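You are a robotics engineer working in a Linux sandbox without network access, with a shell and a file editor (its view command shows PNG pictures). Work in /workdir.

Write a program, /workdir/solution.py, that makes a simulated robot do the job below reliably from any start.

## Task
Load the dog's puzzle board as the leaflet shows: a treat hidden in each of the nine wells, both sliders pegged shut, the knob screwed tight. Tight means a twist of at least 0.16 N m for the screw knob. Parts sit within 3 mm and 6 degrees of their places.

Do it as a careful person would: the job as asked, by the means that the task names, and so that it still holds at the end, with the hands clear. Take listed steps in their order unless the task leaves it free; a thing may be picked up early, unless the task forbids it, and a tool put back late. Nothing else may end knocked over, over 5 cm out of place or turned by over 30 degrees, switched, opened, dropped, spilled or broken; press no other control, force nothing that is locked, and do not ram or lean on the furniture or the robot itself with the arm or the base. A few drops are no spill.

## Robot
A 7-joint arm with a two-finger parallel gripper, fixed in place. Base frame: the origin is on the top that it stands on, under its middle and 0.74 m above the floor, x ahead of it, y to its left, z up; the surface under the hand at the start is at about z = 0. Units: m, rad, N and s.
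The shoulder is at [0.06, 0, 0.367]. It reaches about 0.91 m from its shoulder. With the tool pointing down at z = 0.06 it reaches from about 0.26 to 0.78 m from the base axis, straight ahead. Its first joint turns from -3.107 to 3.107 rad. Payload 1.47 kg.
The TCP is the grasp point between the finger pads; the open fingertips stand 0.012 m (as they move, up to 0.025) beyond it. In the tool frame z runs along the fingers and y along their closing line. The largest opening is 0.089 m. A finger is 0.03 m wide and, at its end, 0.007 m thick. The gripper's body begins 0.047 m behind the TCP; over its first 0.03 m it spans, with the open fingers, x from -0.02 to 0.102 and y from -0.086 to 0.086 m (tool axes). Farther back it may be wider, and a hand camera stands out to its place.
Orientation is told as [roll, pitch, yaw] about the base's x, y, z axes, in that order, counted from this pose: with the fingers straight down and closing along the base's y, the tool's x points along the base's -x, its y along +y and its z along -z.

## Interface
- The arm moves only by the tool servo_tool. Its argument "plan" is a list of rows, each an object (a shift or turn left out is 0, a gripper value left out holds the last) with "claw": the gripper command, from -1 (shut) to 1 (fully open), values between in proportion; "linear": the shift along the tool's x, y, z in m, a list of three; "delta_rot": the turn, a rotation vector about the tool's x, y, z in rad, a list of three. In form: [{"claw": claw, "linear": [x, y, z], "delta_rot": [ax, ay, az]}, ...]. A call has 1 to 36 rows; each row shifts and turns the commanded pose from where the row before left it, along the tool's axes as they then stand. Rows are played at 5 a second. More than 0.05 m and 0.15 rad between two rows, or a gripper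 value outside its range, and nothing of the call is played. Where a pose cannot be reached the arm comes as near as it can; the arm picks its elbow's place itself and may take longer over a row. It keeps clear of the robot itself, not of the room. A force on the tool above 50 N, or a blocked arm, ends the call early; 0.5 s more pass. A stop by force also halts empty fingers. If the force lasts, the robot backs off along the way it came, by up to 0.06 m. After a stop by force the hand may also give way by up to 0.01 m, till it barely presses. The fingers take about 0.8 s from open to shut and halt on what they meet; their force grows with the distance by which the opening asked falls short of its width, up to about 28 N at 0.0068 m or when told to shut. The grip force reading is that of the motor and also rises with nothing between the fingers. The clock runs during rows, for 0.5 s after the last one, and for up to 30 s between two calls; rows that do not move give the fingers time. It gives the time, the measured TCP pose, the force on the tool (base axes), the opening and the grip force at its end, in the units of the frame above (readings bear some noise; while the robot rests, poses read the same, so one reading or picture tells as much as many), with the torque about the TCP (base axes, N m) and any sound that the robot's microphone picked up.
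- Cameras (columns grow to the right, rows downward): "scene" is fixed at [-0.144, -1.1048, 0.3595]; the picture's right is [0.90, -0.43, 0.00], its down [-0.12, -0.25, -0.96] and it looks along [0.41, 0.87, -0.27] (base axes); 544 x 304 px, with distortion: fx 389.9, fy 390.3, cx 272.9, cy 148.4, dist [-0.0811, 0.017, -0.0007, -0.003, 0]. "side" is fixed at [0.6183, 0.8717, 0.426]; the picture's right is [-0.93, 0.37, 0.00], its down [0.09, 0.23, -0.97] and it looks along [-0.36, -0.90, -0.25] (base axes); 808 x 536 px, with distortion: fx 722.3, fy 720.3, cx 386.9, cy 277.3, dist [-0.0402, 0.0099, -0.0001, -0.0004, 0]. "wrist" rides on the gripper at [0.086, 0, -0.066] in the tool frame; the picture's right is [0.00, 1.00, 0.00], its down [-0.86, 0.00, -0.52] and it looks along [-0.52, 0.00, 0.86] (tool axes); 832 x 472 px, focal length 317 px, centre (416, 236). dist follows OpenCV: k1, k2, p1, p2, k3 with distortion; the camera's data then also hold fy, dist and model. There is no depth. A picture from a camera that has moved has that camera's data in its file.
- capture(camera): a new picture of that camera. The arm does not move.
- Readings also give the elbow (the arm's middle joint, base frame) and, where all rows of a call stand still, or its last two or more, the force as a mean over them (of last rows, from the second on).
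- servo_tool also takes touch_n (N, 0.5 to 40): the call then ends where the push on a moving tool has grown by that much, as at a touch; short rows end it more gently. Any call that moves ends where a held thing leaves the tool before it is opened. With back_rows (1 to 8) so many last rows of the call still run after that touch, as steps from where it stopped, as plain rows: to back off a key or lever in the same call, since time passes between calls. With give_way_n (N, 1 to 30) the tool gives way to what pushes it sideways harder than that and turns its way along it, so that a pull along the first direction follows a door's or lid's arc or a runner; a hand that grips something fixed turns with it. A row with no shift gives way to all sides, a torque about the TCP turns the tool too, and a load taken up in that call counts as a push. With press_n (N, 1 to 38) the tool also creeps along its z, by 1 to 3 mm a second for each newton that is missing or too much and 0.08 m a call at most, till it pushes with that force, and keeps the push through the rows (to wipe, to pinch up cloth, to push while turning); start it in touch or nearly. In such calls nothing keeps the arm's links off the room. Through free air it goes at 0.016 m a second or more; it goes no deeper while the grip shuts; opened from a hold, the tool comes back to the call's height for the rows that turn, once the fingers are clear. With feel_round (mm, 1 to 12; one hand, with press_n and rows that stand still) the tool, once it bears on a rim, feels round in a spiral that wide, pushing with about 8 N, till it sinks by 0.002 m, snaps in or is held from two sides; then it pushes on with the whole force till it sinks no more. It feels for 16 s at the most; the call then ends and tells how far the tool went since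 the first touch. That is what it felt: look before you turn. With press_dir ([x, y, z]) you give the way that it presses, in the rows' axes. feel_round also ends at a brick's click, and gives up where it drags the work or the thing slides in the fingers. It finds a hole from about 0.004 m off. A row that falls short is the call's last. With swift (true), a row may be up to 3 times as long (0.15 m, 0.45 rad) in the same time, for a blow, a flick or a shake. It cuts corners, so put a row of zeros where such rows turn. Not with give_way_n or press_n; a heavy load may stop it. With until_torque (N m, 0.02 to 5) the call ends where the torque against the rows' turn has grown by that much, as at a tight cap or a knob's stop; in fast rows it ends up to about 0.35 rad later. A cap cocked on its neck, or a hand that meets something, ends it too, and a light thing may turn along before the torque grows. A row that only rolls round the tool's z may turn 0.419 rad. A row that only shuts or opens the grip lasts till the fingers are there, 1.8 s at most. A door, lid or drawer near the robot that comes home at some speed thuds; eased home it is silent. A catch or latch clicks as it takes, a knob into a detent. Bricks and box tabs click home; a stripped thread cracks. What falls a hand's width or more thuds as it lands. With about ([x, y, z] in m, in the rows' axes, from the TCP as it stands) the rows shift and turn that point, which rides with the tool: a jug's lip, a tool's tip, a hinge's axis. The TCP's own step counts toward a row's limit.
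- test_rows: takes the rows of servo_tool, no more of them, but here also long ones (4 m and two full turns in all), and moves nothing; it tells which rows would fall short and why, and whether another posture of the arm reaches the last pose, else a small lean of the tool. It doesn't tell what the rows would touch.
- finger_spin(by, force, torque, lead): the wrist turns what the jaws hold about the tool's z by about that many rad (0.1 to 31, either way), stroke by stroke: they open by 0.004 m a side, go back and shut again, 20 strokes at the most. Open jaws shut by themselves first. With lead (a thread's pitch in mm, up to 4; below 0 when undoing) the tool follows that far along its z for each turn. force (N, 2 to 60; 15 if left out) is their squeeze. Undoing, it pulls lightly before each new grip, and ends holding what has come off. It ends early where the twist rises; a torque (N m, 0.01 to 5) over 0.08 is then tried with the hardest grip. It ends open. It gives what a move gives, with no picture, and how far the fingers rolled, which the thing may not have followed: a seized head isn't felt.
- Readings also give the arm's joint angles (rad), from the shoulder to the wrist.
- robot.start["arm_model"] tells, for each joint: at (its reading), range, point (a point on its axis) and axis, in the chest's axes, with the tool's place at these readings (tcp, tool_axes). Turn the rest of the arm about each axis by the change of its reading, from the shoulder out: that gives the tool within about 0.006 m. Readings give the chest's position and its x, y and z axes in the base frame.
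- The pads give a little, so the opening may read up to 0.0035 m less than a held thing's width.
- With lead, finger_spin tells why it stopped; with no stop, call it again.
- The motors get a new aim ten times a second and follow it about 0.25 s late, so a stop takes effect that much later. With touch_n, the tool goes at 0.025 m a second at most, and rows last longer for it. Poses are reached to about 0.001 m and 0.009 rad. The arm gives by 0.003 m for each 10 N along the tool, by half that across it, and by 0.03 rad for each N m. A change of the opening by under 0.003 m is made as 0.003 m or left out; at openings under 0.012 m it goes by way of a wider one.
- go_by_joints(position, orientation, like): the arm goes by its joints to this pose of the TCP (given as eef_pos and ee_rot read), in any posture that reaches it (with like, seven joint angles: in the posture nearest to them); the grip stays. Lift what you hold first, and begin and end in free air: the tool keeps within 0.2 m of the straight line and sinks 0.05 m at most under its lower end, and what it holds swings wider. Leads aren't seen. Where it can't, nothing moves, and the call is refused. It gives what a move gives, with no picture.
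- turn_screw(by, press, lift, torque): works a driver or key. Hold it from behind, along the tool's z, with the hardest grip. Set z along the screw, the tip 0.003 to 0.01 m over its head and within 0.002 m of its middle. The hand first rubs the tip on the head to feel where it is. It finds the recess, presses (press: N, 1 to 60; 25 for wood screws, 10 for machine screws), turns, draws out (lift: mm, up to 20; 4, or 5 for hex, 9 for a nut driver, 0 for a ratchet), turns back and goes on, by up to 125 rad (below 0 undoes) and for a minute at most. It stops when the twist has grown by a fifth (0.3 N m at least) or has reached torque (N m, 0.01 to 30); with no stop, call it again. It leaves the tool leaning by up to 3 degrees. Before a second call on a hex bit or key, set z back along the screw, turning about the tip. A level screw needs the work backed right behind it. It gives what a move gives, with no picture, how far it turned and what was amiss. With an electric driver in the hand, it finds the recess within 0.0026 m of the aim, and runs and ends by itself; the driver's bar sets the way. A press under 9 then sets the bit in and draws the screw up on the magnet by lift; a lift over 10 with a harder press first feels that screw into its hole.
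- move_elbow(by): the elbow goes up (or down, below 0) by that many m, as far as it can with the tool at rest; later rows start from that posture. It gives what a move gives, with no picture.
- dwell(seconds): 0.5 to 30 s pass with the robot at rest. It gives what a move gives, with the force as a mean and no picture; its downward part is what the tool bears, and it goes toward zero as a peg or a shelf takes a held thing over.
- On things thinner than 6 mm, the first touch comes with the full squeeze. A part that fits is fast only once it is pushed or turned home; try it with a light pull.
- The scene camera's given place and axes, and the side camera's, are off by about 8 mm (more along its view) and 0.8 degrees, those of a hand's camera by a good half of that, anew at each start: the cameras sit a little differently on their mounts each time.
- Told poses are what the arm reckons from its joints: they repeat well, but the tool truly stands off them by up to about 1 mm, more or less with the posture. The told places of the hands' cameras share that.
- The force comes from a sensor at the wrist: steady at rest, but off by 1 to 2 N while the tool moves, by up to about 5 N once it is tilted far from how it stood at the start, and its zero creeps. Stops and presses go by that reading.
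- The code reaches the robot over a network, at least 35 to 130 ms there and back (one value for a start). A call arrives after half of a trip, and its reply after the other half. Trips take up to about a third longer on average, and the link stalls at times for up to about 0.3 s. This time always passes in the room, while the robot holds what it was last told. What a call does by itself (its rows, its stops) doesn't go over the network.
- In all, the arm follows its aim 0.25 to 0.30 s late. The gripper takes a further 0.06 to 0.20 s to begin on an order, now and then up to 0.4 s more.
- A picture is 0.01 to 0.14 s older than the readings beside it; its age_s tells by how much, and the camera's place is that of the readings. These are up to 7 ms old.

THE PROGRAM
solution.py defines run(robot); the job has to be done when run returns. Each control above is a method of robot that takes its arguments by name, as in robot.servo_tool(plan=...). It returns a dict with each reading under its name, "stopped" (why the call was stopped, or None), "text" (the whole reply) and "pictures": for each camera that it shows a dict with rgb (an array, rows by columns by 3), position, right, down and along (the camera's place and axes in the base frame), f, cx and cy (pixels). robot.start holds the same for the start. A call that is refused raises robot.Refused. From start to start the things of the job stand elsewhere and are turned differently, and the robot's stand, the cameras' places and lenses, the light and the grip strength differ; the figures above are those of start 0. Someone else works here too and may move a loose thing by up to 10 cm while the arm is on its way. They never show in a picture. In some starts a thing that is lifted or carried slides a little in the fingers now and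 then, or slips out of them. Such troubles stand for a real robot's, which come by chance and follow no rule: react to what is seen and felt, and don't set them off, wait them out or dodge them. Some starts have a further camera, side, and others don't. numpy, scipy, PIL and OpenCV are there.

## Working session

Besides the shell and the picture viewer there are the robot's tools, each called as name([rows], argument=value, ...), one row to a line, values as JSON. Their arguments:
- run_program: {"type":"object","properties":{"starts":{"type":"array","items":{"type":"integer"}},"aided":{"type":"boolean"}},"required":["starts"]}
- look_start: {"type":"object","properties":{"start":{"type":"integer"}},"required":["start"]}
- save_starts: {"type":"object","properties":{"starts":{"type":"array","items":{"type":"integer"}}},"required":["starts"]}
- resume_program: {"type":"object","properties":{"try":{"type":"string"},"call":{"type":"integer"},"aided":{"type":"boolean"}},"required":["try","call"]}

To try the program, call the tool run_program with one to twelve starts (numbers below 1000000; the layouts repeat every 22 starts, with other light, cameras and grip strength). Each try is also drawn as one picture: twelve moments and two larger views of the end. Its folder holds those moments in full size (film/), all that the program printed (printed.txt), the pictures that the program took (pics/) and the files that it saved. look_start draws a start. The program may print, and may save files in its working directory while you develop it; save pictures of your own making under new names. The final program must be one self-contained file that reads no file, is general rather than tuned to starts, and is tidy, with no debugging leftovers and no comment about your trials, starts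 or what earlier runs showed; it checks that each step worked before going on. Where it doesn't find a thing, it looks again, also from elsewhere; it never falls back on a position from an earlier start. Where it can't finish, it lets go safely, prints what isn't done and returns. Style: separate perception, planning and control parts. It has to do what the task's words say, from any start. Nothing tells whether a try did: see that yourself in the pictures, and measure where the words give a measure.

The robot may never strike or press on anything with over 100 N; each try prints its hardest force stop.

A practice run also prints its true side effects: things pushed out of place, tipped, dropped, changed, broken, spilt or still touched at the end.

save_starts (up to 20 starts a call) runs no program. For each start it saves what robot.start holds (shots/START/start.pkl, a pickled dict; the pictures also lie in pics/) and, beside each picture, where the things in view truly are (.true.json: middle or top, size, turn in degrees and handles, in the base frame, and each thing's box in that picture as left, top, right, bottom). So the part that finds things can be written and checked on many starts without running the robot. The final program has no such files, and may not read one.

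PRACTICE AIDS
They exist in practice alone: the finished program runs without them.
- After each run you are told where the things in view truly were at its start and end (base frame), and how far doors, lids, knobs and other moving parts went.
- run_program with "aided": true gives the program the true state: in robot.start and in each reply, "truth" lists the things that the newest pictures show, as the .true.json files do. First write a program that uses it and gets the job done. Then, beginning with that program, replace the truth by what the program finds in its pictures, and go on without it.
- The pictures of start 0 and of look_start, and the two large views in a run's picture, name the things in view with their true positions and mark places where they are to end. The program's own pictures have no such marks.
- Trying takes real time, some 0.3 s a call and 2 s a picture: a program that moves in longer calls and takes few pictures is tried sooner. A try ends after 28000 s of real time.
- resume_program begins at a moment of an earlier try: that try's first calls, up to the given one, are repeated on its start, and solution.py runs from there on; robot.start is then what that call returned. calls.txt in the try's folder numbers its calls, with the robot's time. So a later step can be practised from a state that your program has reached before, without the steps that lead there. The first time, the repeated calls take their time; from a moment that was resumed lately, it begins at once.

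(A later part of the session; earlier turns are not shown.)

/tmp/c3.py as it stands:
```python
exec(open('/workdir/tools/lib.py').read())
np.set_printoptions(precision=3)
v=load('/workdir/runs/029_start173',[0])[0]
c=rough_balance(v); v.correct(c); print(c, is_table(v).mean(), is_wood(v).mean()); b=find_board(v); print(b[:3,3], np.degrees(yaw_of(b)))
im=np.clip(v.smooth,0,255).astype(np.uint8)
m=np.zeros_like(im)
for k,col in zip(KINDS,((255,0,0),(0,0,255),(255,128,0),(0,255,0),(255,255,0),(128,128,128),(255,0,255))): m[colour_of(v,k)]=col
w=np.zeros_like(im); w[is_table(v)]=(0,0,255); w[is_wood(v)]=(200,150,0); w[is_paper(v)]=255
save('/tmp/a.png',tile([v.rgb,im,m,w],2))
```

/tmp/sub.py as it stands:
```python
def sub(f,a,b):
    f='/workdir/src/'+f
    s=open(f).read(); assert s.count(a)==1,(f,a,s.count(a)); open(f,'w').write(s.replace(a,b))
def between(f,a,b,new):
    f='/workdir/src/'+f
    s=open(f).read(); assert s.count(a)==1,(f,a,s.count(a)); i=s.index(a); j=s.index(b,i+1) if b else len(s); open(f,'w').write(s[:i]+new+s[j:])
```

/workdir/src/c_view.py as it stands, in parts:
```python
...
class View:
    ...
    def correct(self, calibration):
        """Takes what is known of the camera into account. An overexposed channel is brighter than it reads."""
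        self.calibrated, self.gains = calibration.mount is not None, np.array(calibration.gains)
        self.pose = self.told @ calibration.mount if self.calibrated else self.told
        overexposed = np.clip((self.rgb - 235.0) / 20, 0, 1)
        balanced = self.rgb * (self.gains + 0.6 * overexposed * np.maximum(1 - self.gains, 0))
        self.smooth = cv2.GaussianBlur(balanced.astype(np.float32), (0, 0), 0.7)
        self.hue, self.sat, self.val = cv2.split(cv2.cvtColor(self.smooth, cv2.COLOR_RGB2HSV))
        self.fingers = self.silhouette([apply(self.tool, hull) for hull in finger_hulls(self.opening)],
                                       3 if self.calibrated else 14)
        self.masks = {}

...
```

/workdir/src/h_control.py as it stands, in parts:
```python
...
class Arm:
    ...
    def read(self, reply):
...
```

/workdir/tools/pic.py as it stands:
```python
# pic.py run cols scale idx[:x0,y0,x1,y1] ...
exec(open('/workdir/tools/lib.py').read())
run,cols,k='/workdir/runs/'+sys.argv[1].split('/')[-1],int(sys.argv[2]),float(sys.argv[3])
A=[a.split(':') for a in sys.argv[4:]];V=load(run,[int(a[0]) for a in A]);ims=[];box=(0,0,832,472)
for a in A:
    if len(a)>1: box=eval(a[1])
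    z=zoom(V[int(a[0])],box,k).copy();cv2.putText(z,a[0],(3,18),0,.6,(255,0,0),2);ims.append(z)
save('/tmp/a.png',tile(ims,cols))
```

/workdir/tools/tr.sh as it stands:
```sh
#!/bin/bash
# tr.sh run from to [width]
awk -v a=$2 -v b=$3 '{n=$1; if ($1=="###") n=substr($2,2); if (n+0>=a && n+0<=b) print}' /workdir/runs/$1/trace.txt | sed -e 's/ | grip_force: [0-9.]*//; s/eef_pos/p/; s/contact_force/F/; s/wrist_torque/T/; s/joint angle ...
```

View /tmp/a.png

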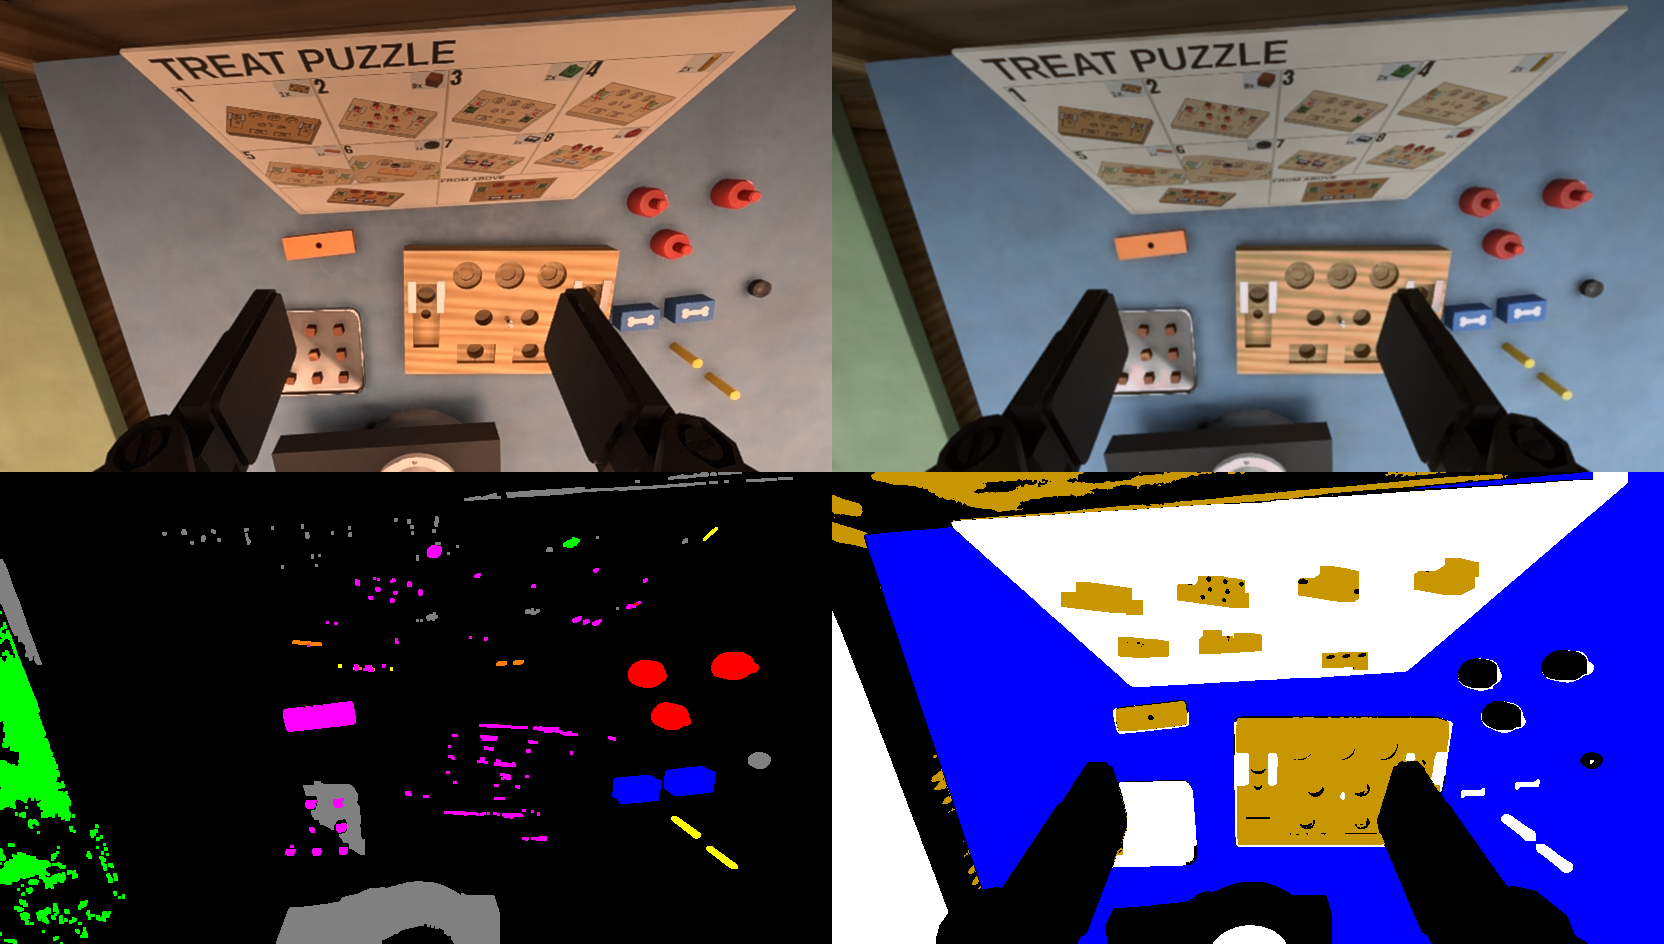

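```bash
cd /workdir && python3 - <<'EOF'
exec(open('/tmp/sub.py').read())
sub('c_view.py','(self.rgb - 235.0) / 20','(self.rgb - 246.0) / 9')
sub('c_view.py','0.6 * overexposed','0.35 * overexposed')
EOF
python3 /tmp/c3.py; tools/tr.sh 029_start164 152 170 250 | grep -v go_by; tools/tr.sh 029_start163 271 275 300;  tools/tr.sh 029_start156 194 198 300;  tools/tr.sh 029_start172 153 157 300
```

```text
Calibration(mount=None, gains=array([0.758, 1.   , 1.23 ])) 0.4099805451434159 0.13076770290091264
[ 0.311 -0.159  0.002] -94.26301770783833
152 test_rows {'plan': 18} -> every row is in reach
154 {'plan': 3,'claw': -0.33} -> p: [0.2289,-0.0472,0.115] | r: [0.007,-0.171,3.065] | F: [0.2,-0.4,0.0] | T: [0.06,0.03,0.0] | o: 0.03 | J: [0.093,-0.403,-0.483,3.119,-0.428,0.593,0.113]
156 {'plan': 15,'claw': -0.33} -> p: [0.2165,0.1987,0.0802] | r: [0.002,-0.305,-1.597] | F: [0.3,-0.5,0.1] | T: [0.07,0.04,0.0] | o: 0.03 | J: [1.239,0.124,-0.246,2.78,-0.265,0.517,-0.304]
157 capture {'camera': 'wrist'} -> pic 28 None
158 test_rows {'plan': 7} -> every row is in reach
159 {'plan': 7,'claw': 1.0} -> p: [0.2135,0.2092,0.1091] | r: [-0.003,0.002,-1.311] | F: [0.4,-0.7,0.1] | T: [0.11,0.05,0.0] | o: 0.0888 | J: [1.243,-0.131,-0.354,2.988,-0.148,0.281,-0.798]
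161 capture {'camera': 'wrist'} -> pic 29 None
### [161 p29] Setback: the treat wasn't seen where it had been.
### [161 p29] fill ('treat under a cup',-0.064)
162 test_rows {'plan': 9} -> every row is in reach
163 {'plan': 9,'claw': -0.33} -> p: [0.139,0.2402,0.0799] | r: [-0.004,-0.297,-1.93] | F: [0.7,-0.3,0.1] | T: [0.03,0.1,-0.03] | o: 0.03 | J: [1.283,0.134,-0.033,2.754,0.035,0.55,0.003]
164 capture {'camera': 'wrist'} -> pic 30 None
### [164 p30]   take [0.13  0.223 0.004] off 0.9 2 swivel/lean -0.04 -0.3 [1.283,0.134,-0.033,2.754,0.035,0.55,0.003]
165 {'plan': 3} -> p: [0.134,0.2332,0.0504] | r: [-0.002,-0.302,-1.899] | F: [0.4,-0.2,0.0] | T: [0.03,0.07,-0.02] | o: 0.0305 | J: [1.285,0.25,-0.019,2.759,0.03,0.436,-0.007]
166 {'plan': 7,'touch_n': 6} -> p: [0.133,0.2283,0.0359] | r: [-0.002,-0.302,-1.901] | F: [0.8,-0.3,0.0] | T: [0.03,0.12,-0.03] | o: 0.03 | J: [1.278,0.309,-0.014,2.763,0.035,0.374,-0.01]
167 {'plan': 1,'claw': -1.0} -> p: [0.1324,0.2277,0.0361] | r: [-0.002,-0.302,-1.901] | F: [0.5,-0.2,-0.2] | T: [0.02,0.08,-0.02] | o: 0.0 | J: [1.279,0.307,-0.014,2.765,0.035,0.372,-0.01]
### [167 p30]   gripped 0.0 16.3 [ 0.471 -0.161 -0.178]
168 {'plan': 1,'claw': -0.33} -> p: [0.1324,0.2277,0.0361] | r: [-0.002,-0.302,-1.901] | F: [0.6,-0.3,-0.1] | T: [0.03,0.09,-0.03] | o: 0.03 | J: [1.279,0.307,-0.014,2.765,0.035,0.372,-0.01]
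169 {'plan': 4} -> p: [0.1368,0.2407,0.0793] | r: [-0.002,-0.3,-1.901] | F: [0.5,-0.8,0.0] | T: [0.11,0.09,-0.03] | o: 0.03 | J: [1.274,0.138,-0.016,2.751,0.017,0.553,0.003]
### [169 p30] Setback: the jaws didn't close on the treat.
### [169 p30] fill ('treat under a cup',-0.064)
170 test_rows {'plan': 16} -> every row is in reach
271 capture {'camera': 'wrist'} -> pic 49 None
### [271 p49]   take [0.79  0.171 0.   ] off 0.8 0 swivel/lean -2.22 -0.3 [0.237,1.264,-0.175,0.84,0.52,0.927,1.908]
272 {'plan': 3} -> p: [0.7867,0.1656,0.0464] | r: [0.002,-0.3,1.138] | F: [-0.4,0.0,0.0] | T: [-0.02,-0.07,0.01] | o: 0.0495 | J: [0.234,1.337,-0.166,0.782,0.52,0.908,1.911]
273 {'plan': 7,'touch_n': 6} -> p: [0.7861,0.1658,0.0374] | r: [-0.002,-0.293,1.141] | F: [-0.2,-0.1,0.0] | T: [0.01,-0.02,0.02] | o: 0.0495 | J: [0.236,1.361,-0.169,0.761,0.515,0.902,1.916] | stopped in row 7: touch
274 {'plan': 1,'claw': 0.12} -> p: [0.7862,0.1651,0.0383] | r: [-0.002,-0.295,1.141] | F: [-0.3,-0.1,0.2] | T: [0.0,-0.03,0.01] | o: 0.0495 | J: [0.234,1.356,-0.168,0.77,0.517,0.901,1.911]
275 {'plan': 4} -> p: [0.7864,0.1648,0.0839] | r: [-0.004,-0.295,1.141] | F: [-0.5,0.0,0.1] | T: [-0.01,-0.05,0.0] | o: 0.0495 | J: [0.244,1.241,-0.178,0.853,0.511,0.934,1.916]
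### [275 p49] Setback: the fingers met something at the bar.
### [275 p49] fill ('bar',0.0)
194 capture {'camera': 'wrist'} -> pic 33 None
### [194 p33]   take [0.193 0.092 0.004] off 1.9 3 swivel/lean 0.58 -0.31 [0.766,-0.084,-0.052,3.056,-0.337,0.464,-0.176]
195 {'plan': 3} -> p: [0.1943,0.0977,0.0641] | r: [0.01,-0.298,-1.899] | F: [-0.2,-0.2,0.2] | T: [0.01,-0.04,0.01] | o: 0.0301 | J: [0.731,0.026,-0.058,3.046,-0.49,0.356,-0.086] | out of reach,approached as far as the arm can: row 2 (row 2: the arm would meet the robot's body; short by 0.005 m and 0
196 {'plan': 11,'touch_n': 6} -> p: [0.1943,0.0978,0.0633] | r: [0.008,-0.296,-1.899] | F: [-0.2,-0.2,0.2] | T: [0.01,-0.03,0.0] | o: 0.0301 | J: [0.731,0.033,-0.059,3.046,-0.499,0.351,-0.08]
197 {'plan': 1,'claw': -0.33} -> p: [0.1943,0.0978,0.0633] | r: [0.008,-0.296,-1.899] | F: [-0.2,0.0,0.1] | T: [-0.01,-0.02,0.0] | o: 0.0301 | J: [0.731,0.033,-0.059,3.046,-0.499,0.351,-0.08]
198 {'plan': 4} -> p: [0.1947,0.0984,0.1086] | r: [0.002,-0.297,-1.894] | F: [0.1,-0.2,0.2] | T: [0.03,-0.01,-0.01] | o: 0.0301 | J: [0.789,-0.276,-0.051,3.079,-0.274,0.618,-0.26]
### [198 p33] Setback: the fingers met something at the treat.
### [198 p33] fill ('treat under a cup',0.064)
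153 capture {'camera': 'wrist'} -> pic 27 None
### [153 p27]   take [0.2   0.185 0.004] off 1.0 4 swivel/lean 0.45 -0.3 [1.005,0.089,-0.01,2.819,-0.225,0.522,-0.182]
154 {'plan': 3} -> p: [0.2002,0.1923,0.0616] | r: [-0.002,-0.3,-1.703] | F: [-0.1,-0.2,0.1] | T: [0.04,-0.02,0.01] | o: 0.0304 | J: [1.009,0.18,-0.019,2.806,-0.291,0.445,-0.166] | out of reach,approached as far as the arm can: row 3 (row 3: the arm would meet the robot's body; short by 0.007 m and 0
155 {'plan': 10,'touch_n': 6} -> p: [0.2002,0.1922,0.0617] | r: [-0.002,-0.3,-1.703] | F: [-0.2,-0.2,0.1] | T: [0.04,-0.03,0.02] | o: 0.0304 | J: [1.009,0.18,-0.019,2.806,-0.291,0.445,-0.166]
156 {'plan': 1,'claw': -0.33} -> p: [0.2002,0.1922,0.0617] | r: [-0.002,-0.3,-1.703] | F: [-0.2,-0.1,0.0] | T: [0.02,-0.04,0.02] | o: 0.0304 | J: [1.009,0.18,-0.019,2.806,-0.291,0.445,-0.166]
157 {'plan': 4} -> p: [0.2005,0.1927,0.106] | r: [-0.002,-0.3,-1.703] | F: [-0.1,-0.2,-0.2] | T: [0.02,-0.02,0.0] | o: 0.0304 | J: [1.0,-0.023,0.012,2.826,-0.208,0.623,-0.239]
### [157 p27] Setback: the fingers met something at the treat.
### [157 p27] fill ('treat under a cup',-0.064)
```

```bash
cd /workdir && cp /tmp/a.png /tmp/b.png; python3 tools/pic.py 029_start164 2 1 28 29 30 31
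```

```text
(no output)
```

View /tmp/a.png

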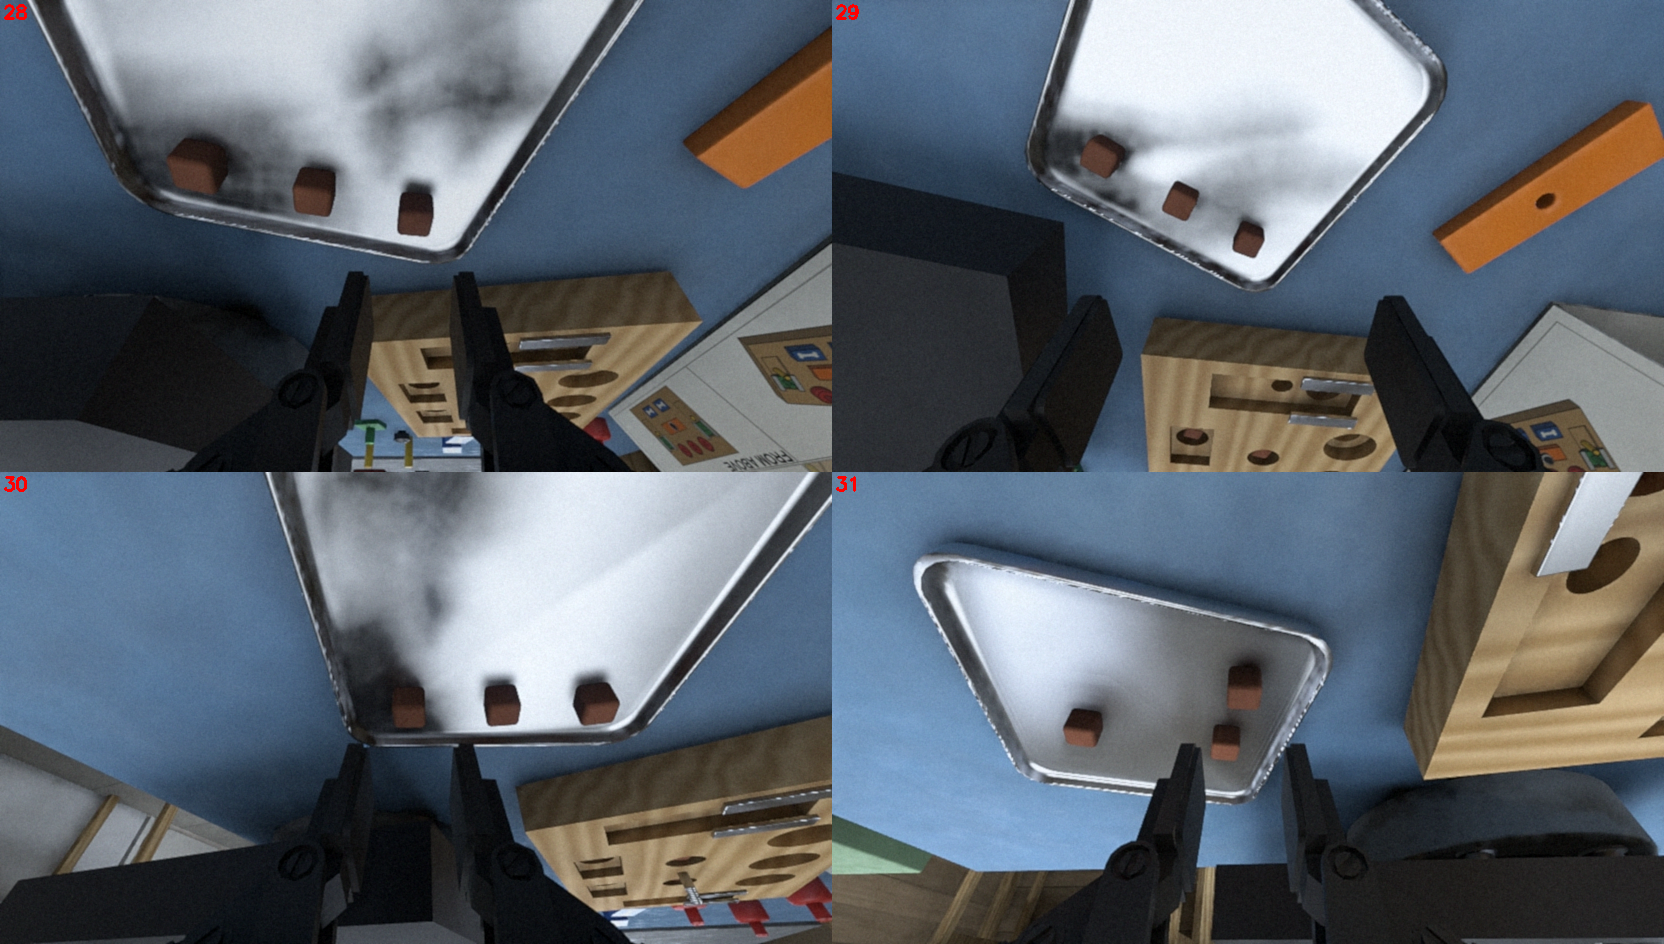

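```bash
cd /workdir && cat tools/build.sh && tools/build.sh && wc -l src/*.py solution.py && python3 -c "import ast;ast.parse(open('solution.py').read())"
```

```text
#!/bin/bash
cd /workdir
if [ "$1" = final ]; then cat src/*.py | grep -v '#DBG$' > solution.py; else cat src/*.py tools/devtail.py > solution.py; fi
python3 -c "import ast;ast.parse(open('solution.py').read())" && wc -l solution.py
2590 solution.py
   131 src/a_math.py
   202 src/b_models.py
   174 src/c_view.py
   219 src/d_board.py
   280 src/e_parts.py
   165 src/f_scene.py
   531 src/g_plan.py
    98 src/h_control.py
   711 src/i_job.py
  2590 solution.py
  5101 total
```

```bash
cd /workdir && cat src/a_math.py src/b_models.py src/c_view.py
```

```text
"""Loads the dog's treat puzzle in the order that its leaflet shows.

Parts of this file: geometry, models, perception, planning, control, the job.
Poses are 4 x 4 matrices in the base frame; units are m, rad and N.
"""
import contextlib
import itertools
from collections import Counter
from dataclasses import dataclass, replace

import cv2
import numpy as np
from scipy.ndimage import map_coordinates
from scipy.spatial.transform import Rotation


class Setback(Exception):
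    """A step went wrong in a way that another attempt may mend."""


# =============================================================================
# Geometry
# =============================================================================

UP = np.array([0.0, 0.0, 1.0])
HEADINGS = np.arange(24) * np.pi / 12


def shift(x=0.0, y=0.0, z=0.0):
    pose = np.eye(4)
    pose[:3, 3] = x, y, z
    return pose


def turn(x=0.0, y=0.0, z=0.0):
    pose = np.eye(4)
    pose[:3, :3] = cv2.Rodrigues(np.array([x, y, z], float))[0]
    return pose


def flat_pose(x, y, z, yaw):
    return shift(x, y, z) @ turn(z=yaw)


def motion(x):
    """A pose from three shifts and a rotation vector."""
    return shift(*x[:3]) @ turn(*x[3:])


def inverse(pose):
    out = np.eye(4)
    out[:3, :3] = pose[:3, :3].T
    out[:3, 3] = -pose[:3, :3].T @ pose[:3, 3]
    return out


def apply(pose, points):
    return np.asarray(points) @ pose[:3, :3].T + pose[:3, 3]


def rotvec(pose):
    return Rotation.from_matrix(pose[:3, :3]).as_rotvec()


def yaw_of(pose):
    return float(np.arctan2(pose[1, 0], pose[0, 0]))


def levelled(pose, z=0.0):
    return flat_pose(pose[0, 3], pose[1, 3], z, yaw_of(pose))


def tilt_of(pose):
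    """The angle between the pose's z axis and straight up."""
    return float(np.arccos(np.clip(pose[2, 2], -1, 1)))


def wrap(angle, period=2 * np.pi):
    return (angle + period / 2) % period - period / 2


def norm(vector):
    return float(np.linalg.norm(vector))


def unit(vectors):
    return vectors / (np.linalg.norm(vectors, axis=-1, keepdims=True) + 1e-9)


def gap(a, b):
    """The level distance between two poses."""
    return norm(a[:2, 3] - b[:2, 3])


def ring(radius, z, count=36):
    angles = np.arange(count) * 2 * np.pi / count
    return np.c_[radius * np.cos(angles), radius * np.sin(angles), np.full(count, z)]


def lathe(*profile):
    """The corners of a convex turned body, from (radius, z) pairs."""
    return np.vstack([ring(radius, z) for radius, z in profile])


def cuboid(xs, ys, zs):
    return np.array(list(itertools.product(xs, ys, zs)), float)


def bevelled_box(half_x, half_y, height, bevel):
    """The corners of a box that stands on z = 0 and has its edges broken."""
    cuts = bevel * (1 - np.eye(3))
    return np.vstack([cuboid((cx - half_x, half_x - cx), (cy - half_y, half_y - cy), (cz, height - cz))
                      for cx, cy, cz in cuts])


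def box_distance(points, low, high):
    """Signed distance from points to a box with its edges along the axes."""
    out = np.maximum(np.asarray(low) - points, points - np.asarray(high))
    return np.linalg.norm(np.maximum(out, 0), axis=-1) + np.minimum(out.max(axis=-1), 0)


def robust_fit(residuals, start, scale, spread, rounds=4):
    """Gauss-Newton with Cauchy weights; spread is each unknown's prior deviation from zero."""
    x, spread = np.array(start, float), np.asarray(spread, float)
    for _ in range(rounds):
        r = residuals(x)
        jac = np.stack([(residuals(x + 1e-5 * e) - r) / 1e-5 for e in np.eye(len(x))], axis=1)
        weight = 1 / (1 + (r / scale) ** 2)
        normal = jac.T @ (jac * weight[:, None]) + np.diag(spread ** -2)
        x -= np.linalg.solve(normal, jac.T @ (weight * r) + x / spread ** 2)
    return x


# =============================================================================
# Models: the robot's hand, the board and the parts
# =============================================================================

WORK_AREA = ((-0.35, 1.0), (-0.95, 0.95))
CAMERA_MOUNT = shift(0.0863, 0, -0.0665) @ turn(y=-0.5433) @ turn(z=np.pi / 2)
FULL_OPENING = 0.0889


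def tip_reach(opening):
    """How far the fingertips stand beyond the TCP: the fingers swing on 55 mm links."""
    return float(np.sqrt(0.055 ** 2 - (0.0355 - (FULL_OPENING - opening) / 2) ** 2) - 0.030)


def finger_hulls(opening):
    """The fingers as the camera sees them, as convex bodies in the tool frame."""
    inner, tip, hulls = opening / 2, tip_reach(opening), []
    for s in (-1, 1):
        def slab(half_x, near, far, front, back):
            return cuboid((-half_x, half_x), (s * (inner + near), s * (inner + far)), (tip - front, tip - back))

        hulls += [slab(0.015, 0, 0.007, 0.0005, 0.045), slab(0.015, 0.005, 0.0105, 0.014, 0.055),
                  np.vstack([slab(0.02, 0.004, 0.018, 0.034, 0.065),
                             cuboid((-0.015, 0.015), (s * 0.02, s * (inner + 0.046)), (tip - 0.075,))])]
    return hulls


BOARD_HALF = (0.160, 0.105)
BOARD_TOP = 0.037
WOOD_COLOUR, TABLE_COLOUR = np.array([1.22, 1.0, 0.735]), np.array([0.822, 1.0, 1.172])
MIDDLE_WELLS = ((-0.036, -0.004), (0.036, -0.004))
CUP_SEATS = ((-0.064, 0.066), (0.0, 0.066), (0.064, 0.066))
POCKETS = ((-0.045, -0.068), (0.045, -0.068))
CHANNELS = (-0.126, 0.126)
CHANNEL_ENDS = (-0.0569, 0.0529)
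CHANNEL_FLOOR, POCKET_FLOOR, CUP_FLOOR = 0.027, 0.029, 0.026
RAIL_TOP = 0.0398
POST = (0.0, -0.004)
POST_TOP = 0.062
THREAD_LENGTH, THREAD_PITCH = 0.0075, 0.00125
WELL_RADIUS = 0.0143

LEAFLET_HALF_WIDTH, LEAFLET_LENGTH, LEAFLET_LEAN = 0.210, 0.302, 0.52


@dataclass
class Prism:
    """An obstacle: a box along its pose's z axis, its upright edges rounded by corner."""
    pose: np.ndarray
    half_x: float
    half_y: float
    bottom: float
    top: float
    corner: float = 0.0

    def distance(self, points):
        local = (points - self.pose[:3, 3]) @ self.pose[:3, :3]
        dx = np.abs(local[..., 0]) - self.half_x + self.corner
        dy = np.abs(local[..., 1]) - self.half_y + self.corner
        side = np.hypot(np.maximum(dx, 0), np.maximum(dy, 0)) + np.minimum(np.maximum(dx, dy), 0) - self.corner
        dz = np.maximum(self.bottom - local[..., 2], local[..., 2] - self.top)
        return np.hypot(np.maximum(side, 0), np.maximum(dz, 0)) + np.minimum(np.maximum(side, dz), 0)

    def at(self, pose):
        return Prism(pose @ self.pose, self.half_x, self.half_y, self.bottom, self.top, self.corner)

    def corners(self):
        if self.corner:
            return apply(self.pose, lathe((self.half_x, self.bottom), (self.half_x, self.top)))
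        return apply(self.pose, cuboid((-self.half_x, self.half_x), (-self.half_y, self.half_y), (self.bottom, self.top)))


def cylinder(radius, bottom, top, x=0.0, y=0.0):
    return Prism(shift(x, y), radius, radius, bottom, top, radius)


SHOULDER = np.array([0.06, 0.0, 0.367])
TABLE = Prism(np.eye(4), 3.0, 3.0, -1.0, 0.0)
ROBOT_PLATE = Prism(shift(-0.02, 0.045), 0.155, 0.176, 0.066, 0.099)
ROBOT_FOOT = cylinder(0.12, 0.0, 0.07)
ROBOT_COLUMN = cylinder(0.065, 0.10, 0.30, *SHOULDER[:2])
BOARD_SLAB = Prism(np.eye(4), *BOARD_HALF, 0.0, BOARD_TOP)
RAILS = [Prism(shift(x + side * 0.022, 0.032), 0.006, 0.026, BOARD_TOP, RAIL_TOP) for x in CHANNELS for side in (-1, 1)]
BOARD_BODY = [BOARD_SLAB, cylinder(0.004, BOARD_TOP, POST_TOP, *POST)] + RAILS
LEAFLET_BODY = Prism(turn(x=-LEAFLET_LEAN) @ shift(y=0.04), LEAFLET_HALF_WIDTH + 0.008, 0.046, -0.01, LEAFLET_LENGTH + 0.008)


@dataclass(eq=False)
class Kind:
    """A sort of part. Its frame has the origin under its middle as it stands upright."""
    name: str
    hulls: list
    bodies: list
    period: float  # the turn about z after which it looks the same; 0 for a round part
    widths: tuple  # what the jaws close on: one value if that is round, else along y and along x
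    tips: float  # the height of the fingertips in a grip
    lowest_tip: float  # no corner of a leaning finger may go lower
    pinches: tuple  # where else it may be held, as (along the jaws' width, height)
    steady: float  # the tilt from which it surely drops back upright
    bore: float = 0.0
    base: tuple = ()  # for a part with a handle: the width of the rest, and where that may be held

    @property
    def corners(self):
        return np.vstack(self.hulls)

    @property
    def height(self):
        return self.corners[:, 2].max()

    def at(self, pose):
        return [apply(pose, hull) for hull in self.hulls]


def upright_box(half_x, half_y, height):
    return Prism(np.eye(4), half_x, half_y, 0.0, height)


TREAT = Kind("treat", [bevelled_box(0.008, 0.008, 0.016, 0.0017)], [upright_box(0.008, 0.008, 0.016)],
             np.pi / 2, (0.016, 0.016), 0.0085, 0.002, ((0, 0.009), (0, 0.012), (0, 0.0135)), 0.3)
SLIDER = Kind("slider", [bevelled_box(0.0205, 0.0205, 0.0085, 0.0009), lathe((0.008, 0.0085), (0.008, 0.030), (0.007, 0.031))],
              [upright_box(0.0205, 0.0205, 0.0085), cylinder(0.008, 0.0, 0.031)], np.pi / 2, (0.016,), 0.016, 0.0155,
              ((0, 0.021), (0, 0.026)), 0.7, base=(0.041, ((-0.013, 0.004), (0, 0.004), (0.013, 0.004))))
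PEG = Kind("peg", [lathe((0.0068, 0.0), (0.0079, 0.0011), (0.0079, 0.049), (0.007, 0.050))],
           [cylinder(0.0079, 0.0, 0.050)], 0.0, (0.0158,), 0.036, 0.035, ((0, 0.025), (0, 0.034), (0, 0.043)), 0.03)
BAR = Kind("bar", [bevelled_box(0.055, 0.018, 0.012, 0.0012)], [upright_box(0.055, 0.018, 0.012)],
           np.pi, (0.036, None), 0.004, 0.0025, tuple((x, 0.007) for x in (0, -0.03, 0.03, -0.047, 0.047)), 0.5, 0.0047)
KNOB = Kind("knob", [lathe((0.0147, 0.0055), (0.0147, 0.0153)), lathe((0.008, 0.0), (0.008, 0.0055))],
            [cylinder(0.0147, 0.0, 0.0153)], 0.0, (0.0294,), 0.0055, 0.003, ((0, 0.0105),), 0.25)
BLOCK = Kind("block", [bevelled_box(0.0305, 0.0175, 0.026, 0.0012)], [upright_box(0.0305, 0.0175, 0.026)],
             np.pi, (0.035, 0.061), 0.012, 0.0105, ((0, 0.006), (0, 0.013), (0, 0.020)), 0.5)
CUP = Kind("cup", [lathe((0.020, 0.0), (0.0219, 0.0019), (0.0219, 0.024), (0.019, 0.028)),
                   lathe((0.008, 0.028), (0.008, 0.048))],
           [cylinder(0.0219, 0.0, 0.028), cylinder(0.008, 0.0, 0.048)], 0.0, (0.016,), 0.032, 0.030,
           ((0, 0.039), (0, 0.044)), 0.55, base=(0.0438, ((0, 0.008), (0, 0.013), (0, 0.019))))
KINDS = (CUP, BLOCK, BAR, SLIDER, PEG, KNOB, TREAT)
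TRAY_FLOOR = 0.004


@dataclass(eq=False)
class Thing:
    """A loose part, with the view that last showed it and the number of failed attempts to take it."""
    kind: Kind
    pose: np.ndarray
    seen_in: object = None
    misses: int = 0
    stray: bool = False  # it doesn't simply stand on the table, so one view can't place it
    sightings: int = 1


@dataclass(eq=False)
class Seat:
    """A part's place, in the board's frame. It goes in at the height rim and comes to rest at floor."""
    name: str
    kind: Kind
    x: float
    y: float
    rim: float
    floor: float
    keyed: bool = False  # the part has to be turned as the board is
    slide: float = 0.0  # how far along y from its place the part goes in

    def home(self):
        return shift(self.x, self.y, self.floor)

    def entry(self, z):
        return shift(self.x, self.y + self.slide, z)

    def turns(self):
        """The indices into HEADINGS by which the part may be turned in its place."""
        return range(0, len(HEADINGS), int(round(self.kind.period / HEADINGS[1])) if self.keyed else 1)


SEATS = (
    [Seat("treat under a slider", TREAT, x, 0.030, CHANNEL_FLOOR, 0.008) for x in CHANNELS]
    + [Seat("treat under the bar", TREAT, x, y, BOARD_TOP, 0.018) for x, y in MIDDLE_WELLS]
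    + [Seat("treat under a block", TREAT, x, y, POCKET_FLOOR, 0.010) for x, y in POCKETS]
    + [Seat("treat under a cup", TREAT, x, y, CUP_FLOOR, 0.021) for x, y in CUP_SEATS]
    + [Seat("slider", SLIDER, x, 0.0314, BOARD_TOP, CHANNEL_FLOOR, True, -0.057) for x in CHANNELS]
    + [Seat("peg", PEG, x, -0.003, CHANNEL_FLOOR, 0.011) for x in CHANNELS]
    + [Seat("bar", BAR, *POST, POST_TOP, BOARD_TOP, True), Seat("knob", KNOB, *POST, POST_TOP, 0.049)]
    + [Seat("block", BLOCK, x, y, BOARD_TOP, POCKET_FLOOR, True) for x, y in POCKETS]
    + [Seat("cup", CUP, x, y, BOARD_TOP, CUP_FLOOR) for x, y in CUP_SEATS])
KNOB_SEAT = next(seat for seat in SEATS if seat.kind is KNOB)

RECESSES = ([cylinder(WELL_RADIUS, seat.floor, 1, seat.x, seat.y) for seat in SEATS if seat.kind is TREAT]
            + [cylinder(0.0223, CUP_FLOOR, 1, x, y) for x, y in CUP_SEATS]
            + [Prism(shift(x, y), 0.0309, 0.0179, POCKET_FLOOR, 1) for x, y in POCKETS]
            + [Prism(shift(x, np.mean(CHANNEL_ENDS)), 0.0209, np.ptp(CHANNEL_ENDS) / 2, CHANNEL_FLOOR, 1) for x in CHANNELS])


@dataclass
class CarvedBoard:
    """The board's slab as an obstacle, with its recesses left free."""
    pose: np.ndarray
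    top: float = BOARD_TOP

    def distance(self, points):
        local = apply(inverse(self.pose), points)
        return np.max([BOARD_SLAB.distance(local)] + [-recess.distance(local) for recess in RECESSES], axis=0)


# =============================================================================
# Perception: pictures
# =============================================================================

@dataclass
class Calibration:
    """How the hand's camera truly sits, from its told pose, if that is known; and the gains that undo the colour cast."""
    mount: np.ndarray = None
    gains: tuple = (1.0, 1.0, 1.0)


class View:
    """A picture of the hand's camera, with the poses of the camera and the tool."""

    def __init__(self, picture, opening, calibration):
        self.rgb = np.ascontiguousarray(picture["rgb"])
        self.told = np.eye(4)
        axes = np.c_[picture["right"], picture["down"], picture["along"]]
        self.told[:3, :3] = Rotation.from_matrix(axes).as_matrix()
        self.told[:3, 3] = picture["position"]
        self.focal = np.array([picture["f"], picture.get("fy", picture["f"])], float)
        self.centre = np.array([picture["cx"], picture["cy"]], float) - 0.5
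        self.shape = self.rgb.shape[:2]
        self.opening = opening
        self.tool = self.told @ inverse(CAMERA_MOUNT)
        self.correct(calibration)

    def correct(self, calibration):
        """Takes what is known of the camera into account. An overexposed channel is brighter than it reads."""
        self.calibrated, self.gains = calibration.mount is not None, np.array(calibration.gains)
        self.pose = self.told @ calibration.mount if self.calibrated else self.told
        overexposed = np.clip((self.rgb - 246.0) / 9, 0, 1)
        balanced = self.rgb * (self.gains + 0.35 * overexposed * np.maximum(1 - self.gains, 0))
        self.smooth = cv2.GaussianBlur(balanced.astype(np.float32), (0, 0), 0.7)
        self.hue, self.sat, self.val = cv2.split(cv2.cvtColor(self.smooth, cv2.COLOR_RGB2HSV))
        self.fingers = self.silhouette([apply(self.tool, hull) for hull in finger_hulls(self.opening)],
                                       3 if self.calibrated else 14)
        self.masks = {}

    @property
    def eye(self):
        return self.pose[:3, 3]

    def project(self, points, pose=None):
        """Pixels of points; those behind the camera land far outside the picture."""
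        pose = self.pose if pose is None else pose
        local = (points - pose[:3, 3]) @ pose[:3, :3]
        flat = local[..., :2] / np.maximum(local[..., 2:], 2e-3)
        return flat * self.focal + self.centre

    def on_plane(self, pixels, z):
        """Where the rays through pixels of the hand's camera meet a level plane."""
        flat = (np.asarray(pixels, float) - self.centre) / self.focal
        rays = np.concatenate([flat, np.ones_like(flat[..., :1])], -1) @ self.pose[:3, :3].T
        return self.eye + rays * ((z - self.eye[2]) / np.minimum(rays[..., 2:], -0.02))

    def inside(self, pixels, margin=1):
        return ((pixels >= margin) & (pixels <= np.array(self.shape[::-1]) - 1 - margin)).all(-1)

    def lookup(self, image, pixels):
        index = np.clip(np.rint(pixels), 0, np.array(self.shape[::-1]) - 1).astype(int)
        return image[index[..., 1], index[..., 0]]

    def silhouette(self, hulls, grow=0):
        """The pixels that these convex bodies cover."""
        mask = np.zeros(self.shape, np.uint8)
        for corners in hulls:
            corners = self.front_part(corners)
            if len(corners):
                fill_hull(mask, self.project(corners))
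        return grown(mask, grow)

    def front_part(self, corners):
        """The corners of what is left of a convex body once it is cut off just before the lens."""
        depths = (corners - self.eye) @ self.pose[:3, 2] - 0.02
        front = depths > 0
        shares = depths[front, None] / (depths[front, None] - depths[~front])
        cuts = corners[front, None] + (corners[~front] - corners[front, None]) * shares[..., None]
        return np.vstack([corners[front], cuts.reshape(-1, 3)])

    def stencil(self, hulls):
        """A silhouette cut to its own box, with the pixel of that box's first corner."""
        pixels = [np.clip(self.project(corners), -300, 1200) for corners in hulls]
        low, high = np.floor(np.vstack(pixels).min(0)).astype(int), np.ceil(np.vstack(pixels).max(0)).astype(int)
        mask = np.zeros((high - low + 1)[::-1], np.uint8)
        for corners in pixels:
            fill_hull(mask, corners - low)
        return mask, low

    def tinted(self, hues, saturations, least_value=35):
        hue = wrap(self.hue - 100, 360) + 100
        return ((hue > hues[0]) & (hue < hues[1]) & (self.sat > saturations[0]) & (self.sat <= saturations[1])
                & (self.val > least_value))

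    def outline(self, hulls, step=2.5):
        """Points on the outline of a union of convex bodies, with their outward normals in the picture."""
        polygons, found = [], []
        for corners in hulls:
            pixels = self.project(corners)
            order = cv2.convexHull(pixels.astype(np.float32), returnPoints=False)[:, 0]
            polygons.append((corners[order], pixels[order]))
        for corners, pixels in polygons:
            sides = np.roll(pixels, -1, 0) - pixels
            lengths = np.linalg.norm(sides, axis=1) + 1e-9
            ends = np.cumsum(lengths)
            along = np.arange(step / 2, ends[-1], max(step, ends[-1] / 400))
            side = np.searchsorted(ends, along)
            share = 1 - (ends[side] - along) / lengths[side]
            points = corners[side] + (np.roll(corners, -1, 0) - corners)[side] * share[:, None]
            normals = np.c_[sides[:, 1], -sides[:, 0]][side] / lengths[side, None]
            keep = np.ones(len(points), bool)
            for _, other in polygons:
                if other is not pixels:
                    keep &= polygon_distance(self.project(points), other) > 2
            found.append((points[keep], normals[keep]))
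        return np.vstack([f[0] for f in found]), np.vstack([f[1] for f in found])

    def profiles(self, image, pixels, normals, offsets):
        at = pixels[:, None] + normals[:, None] * offsets[None, :, None]
        return map_coordinates(image, [at[..., 1], at[..., 0]], order=1, mode="nearest")


def fill_hull(mask, pixels):
    corners = np.rint(np.clip(pixels, -2e4, 2e4) * 16).astype(np.int32)
    cv2.fillConvexPoly(mask, cv2.convexHull(corners), 1, shift=4)


def grown(mask, by):
    """A mask widened by so many pixels, or narrowed where that is below zero."""
    change = cv2.dilate if by >= 0 else cv2.erode
    return change(mask.astype(np.uint8), np.ones((2 * abs(by) + 1,) * 2, np.uint8)) > 0


def crop(image, low, size):
    """The box of an image that begins at the pixel low, with zeros beyond the image's border."""
    move = np.array([[1.0, 0.0, -low[0]], [0.0, 1.0, -low[1]]])
    return cv2.warpAffine(image, move, (int(size[0]), int(size[1])), flags=cv2.INTER_NEAREST)


def polygon_distance(pixels, polygon):
    """About how far pixels lie outside a convex polygon (below zero: inside)."""
    sides = np.roll(polygon, -1, 0) - polygon
    normals = np.c_[sides[:, 1], -sides[:, 0]] / (np.linalg.norm(sides, axis=1)[:, None] + 1e-9)
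    return (pixels @ normals.T - (polygon * normals).sum(1)).max(1)


def peak(strength, offsets, allowed=None):
    """For each row, the offset of its highest local maximum and the strength there."""
    left, mid, right = strength[:, :-2], strength[:, 1:-1], strength[:, 2:]
    height = np.where((mid >= left) & (mid > right), mid, 0)
    if allowed is not None:
        height = height * allowed[:, 1:-1]
    rows, best = np.arange(len(mid)), height.argmax(1)
    a, b, c = left[rows, best], mid[rows, best], right[rows, best]
    fraction = np.clip(0.5 * (a - c) / np.minimum(a - 2 * b + c, -1e-6), -0.5, 0.5)
    return offsets[best + 1] + fraction * (offsets[1] - offsets[0]), height[rows, best]


@dataclass
class Edges:
    """Model points, the edges found for them in a view, and how many were looked for."""
    view: View
    points: np.ndarray
    pixels: np.ndarray
    normals: np.ndarray
    sought: int

    def residuals(self, pose, camera=None):
        return ((self.view.project(apply(pose, self.points), camera) - self.pixels) * self.normals).sum(1)

    def support(self, pose, within=1.0):
        return int((np.abs(self.residuals(pose)) < within).sum())
```

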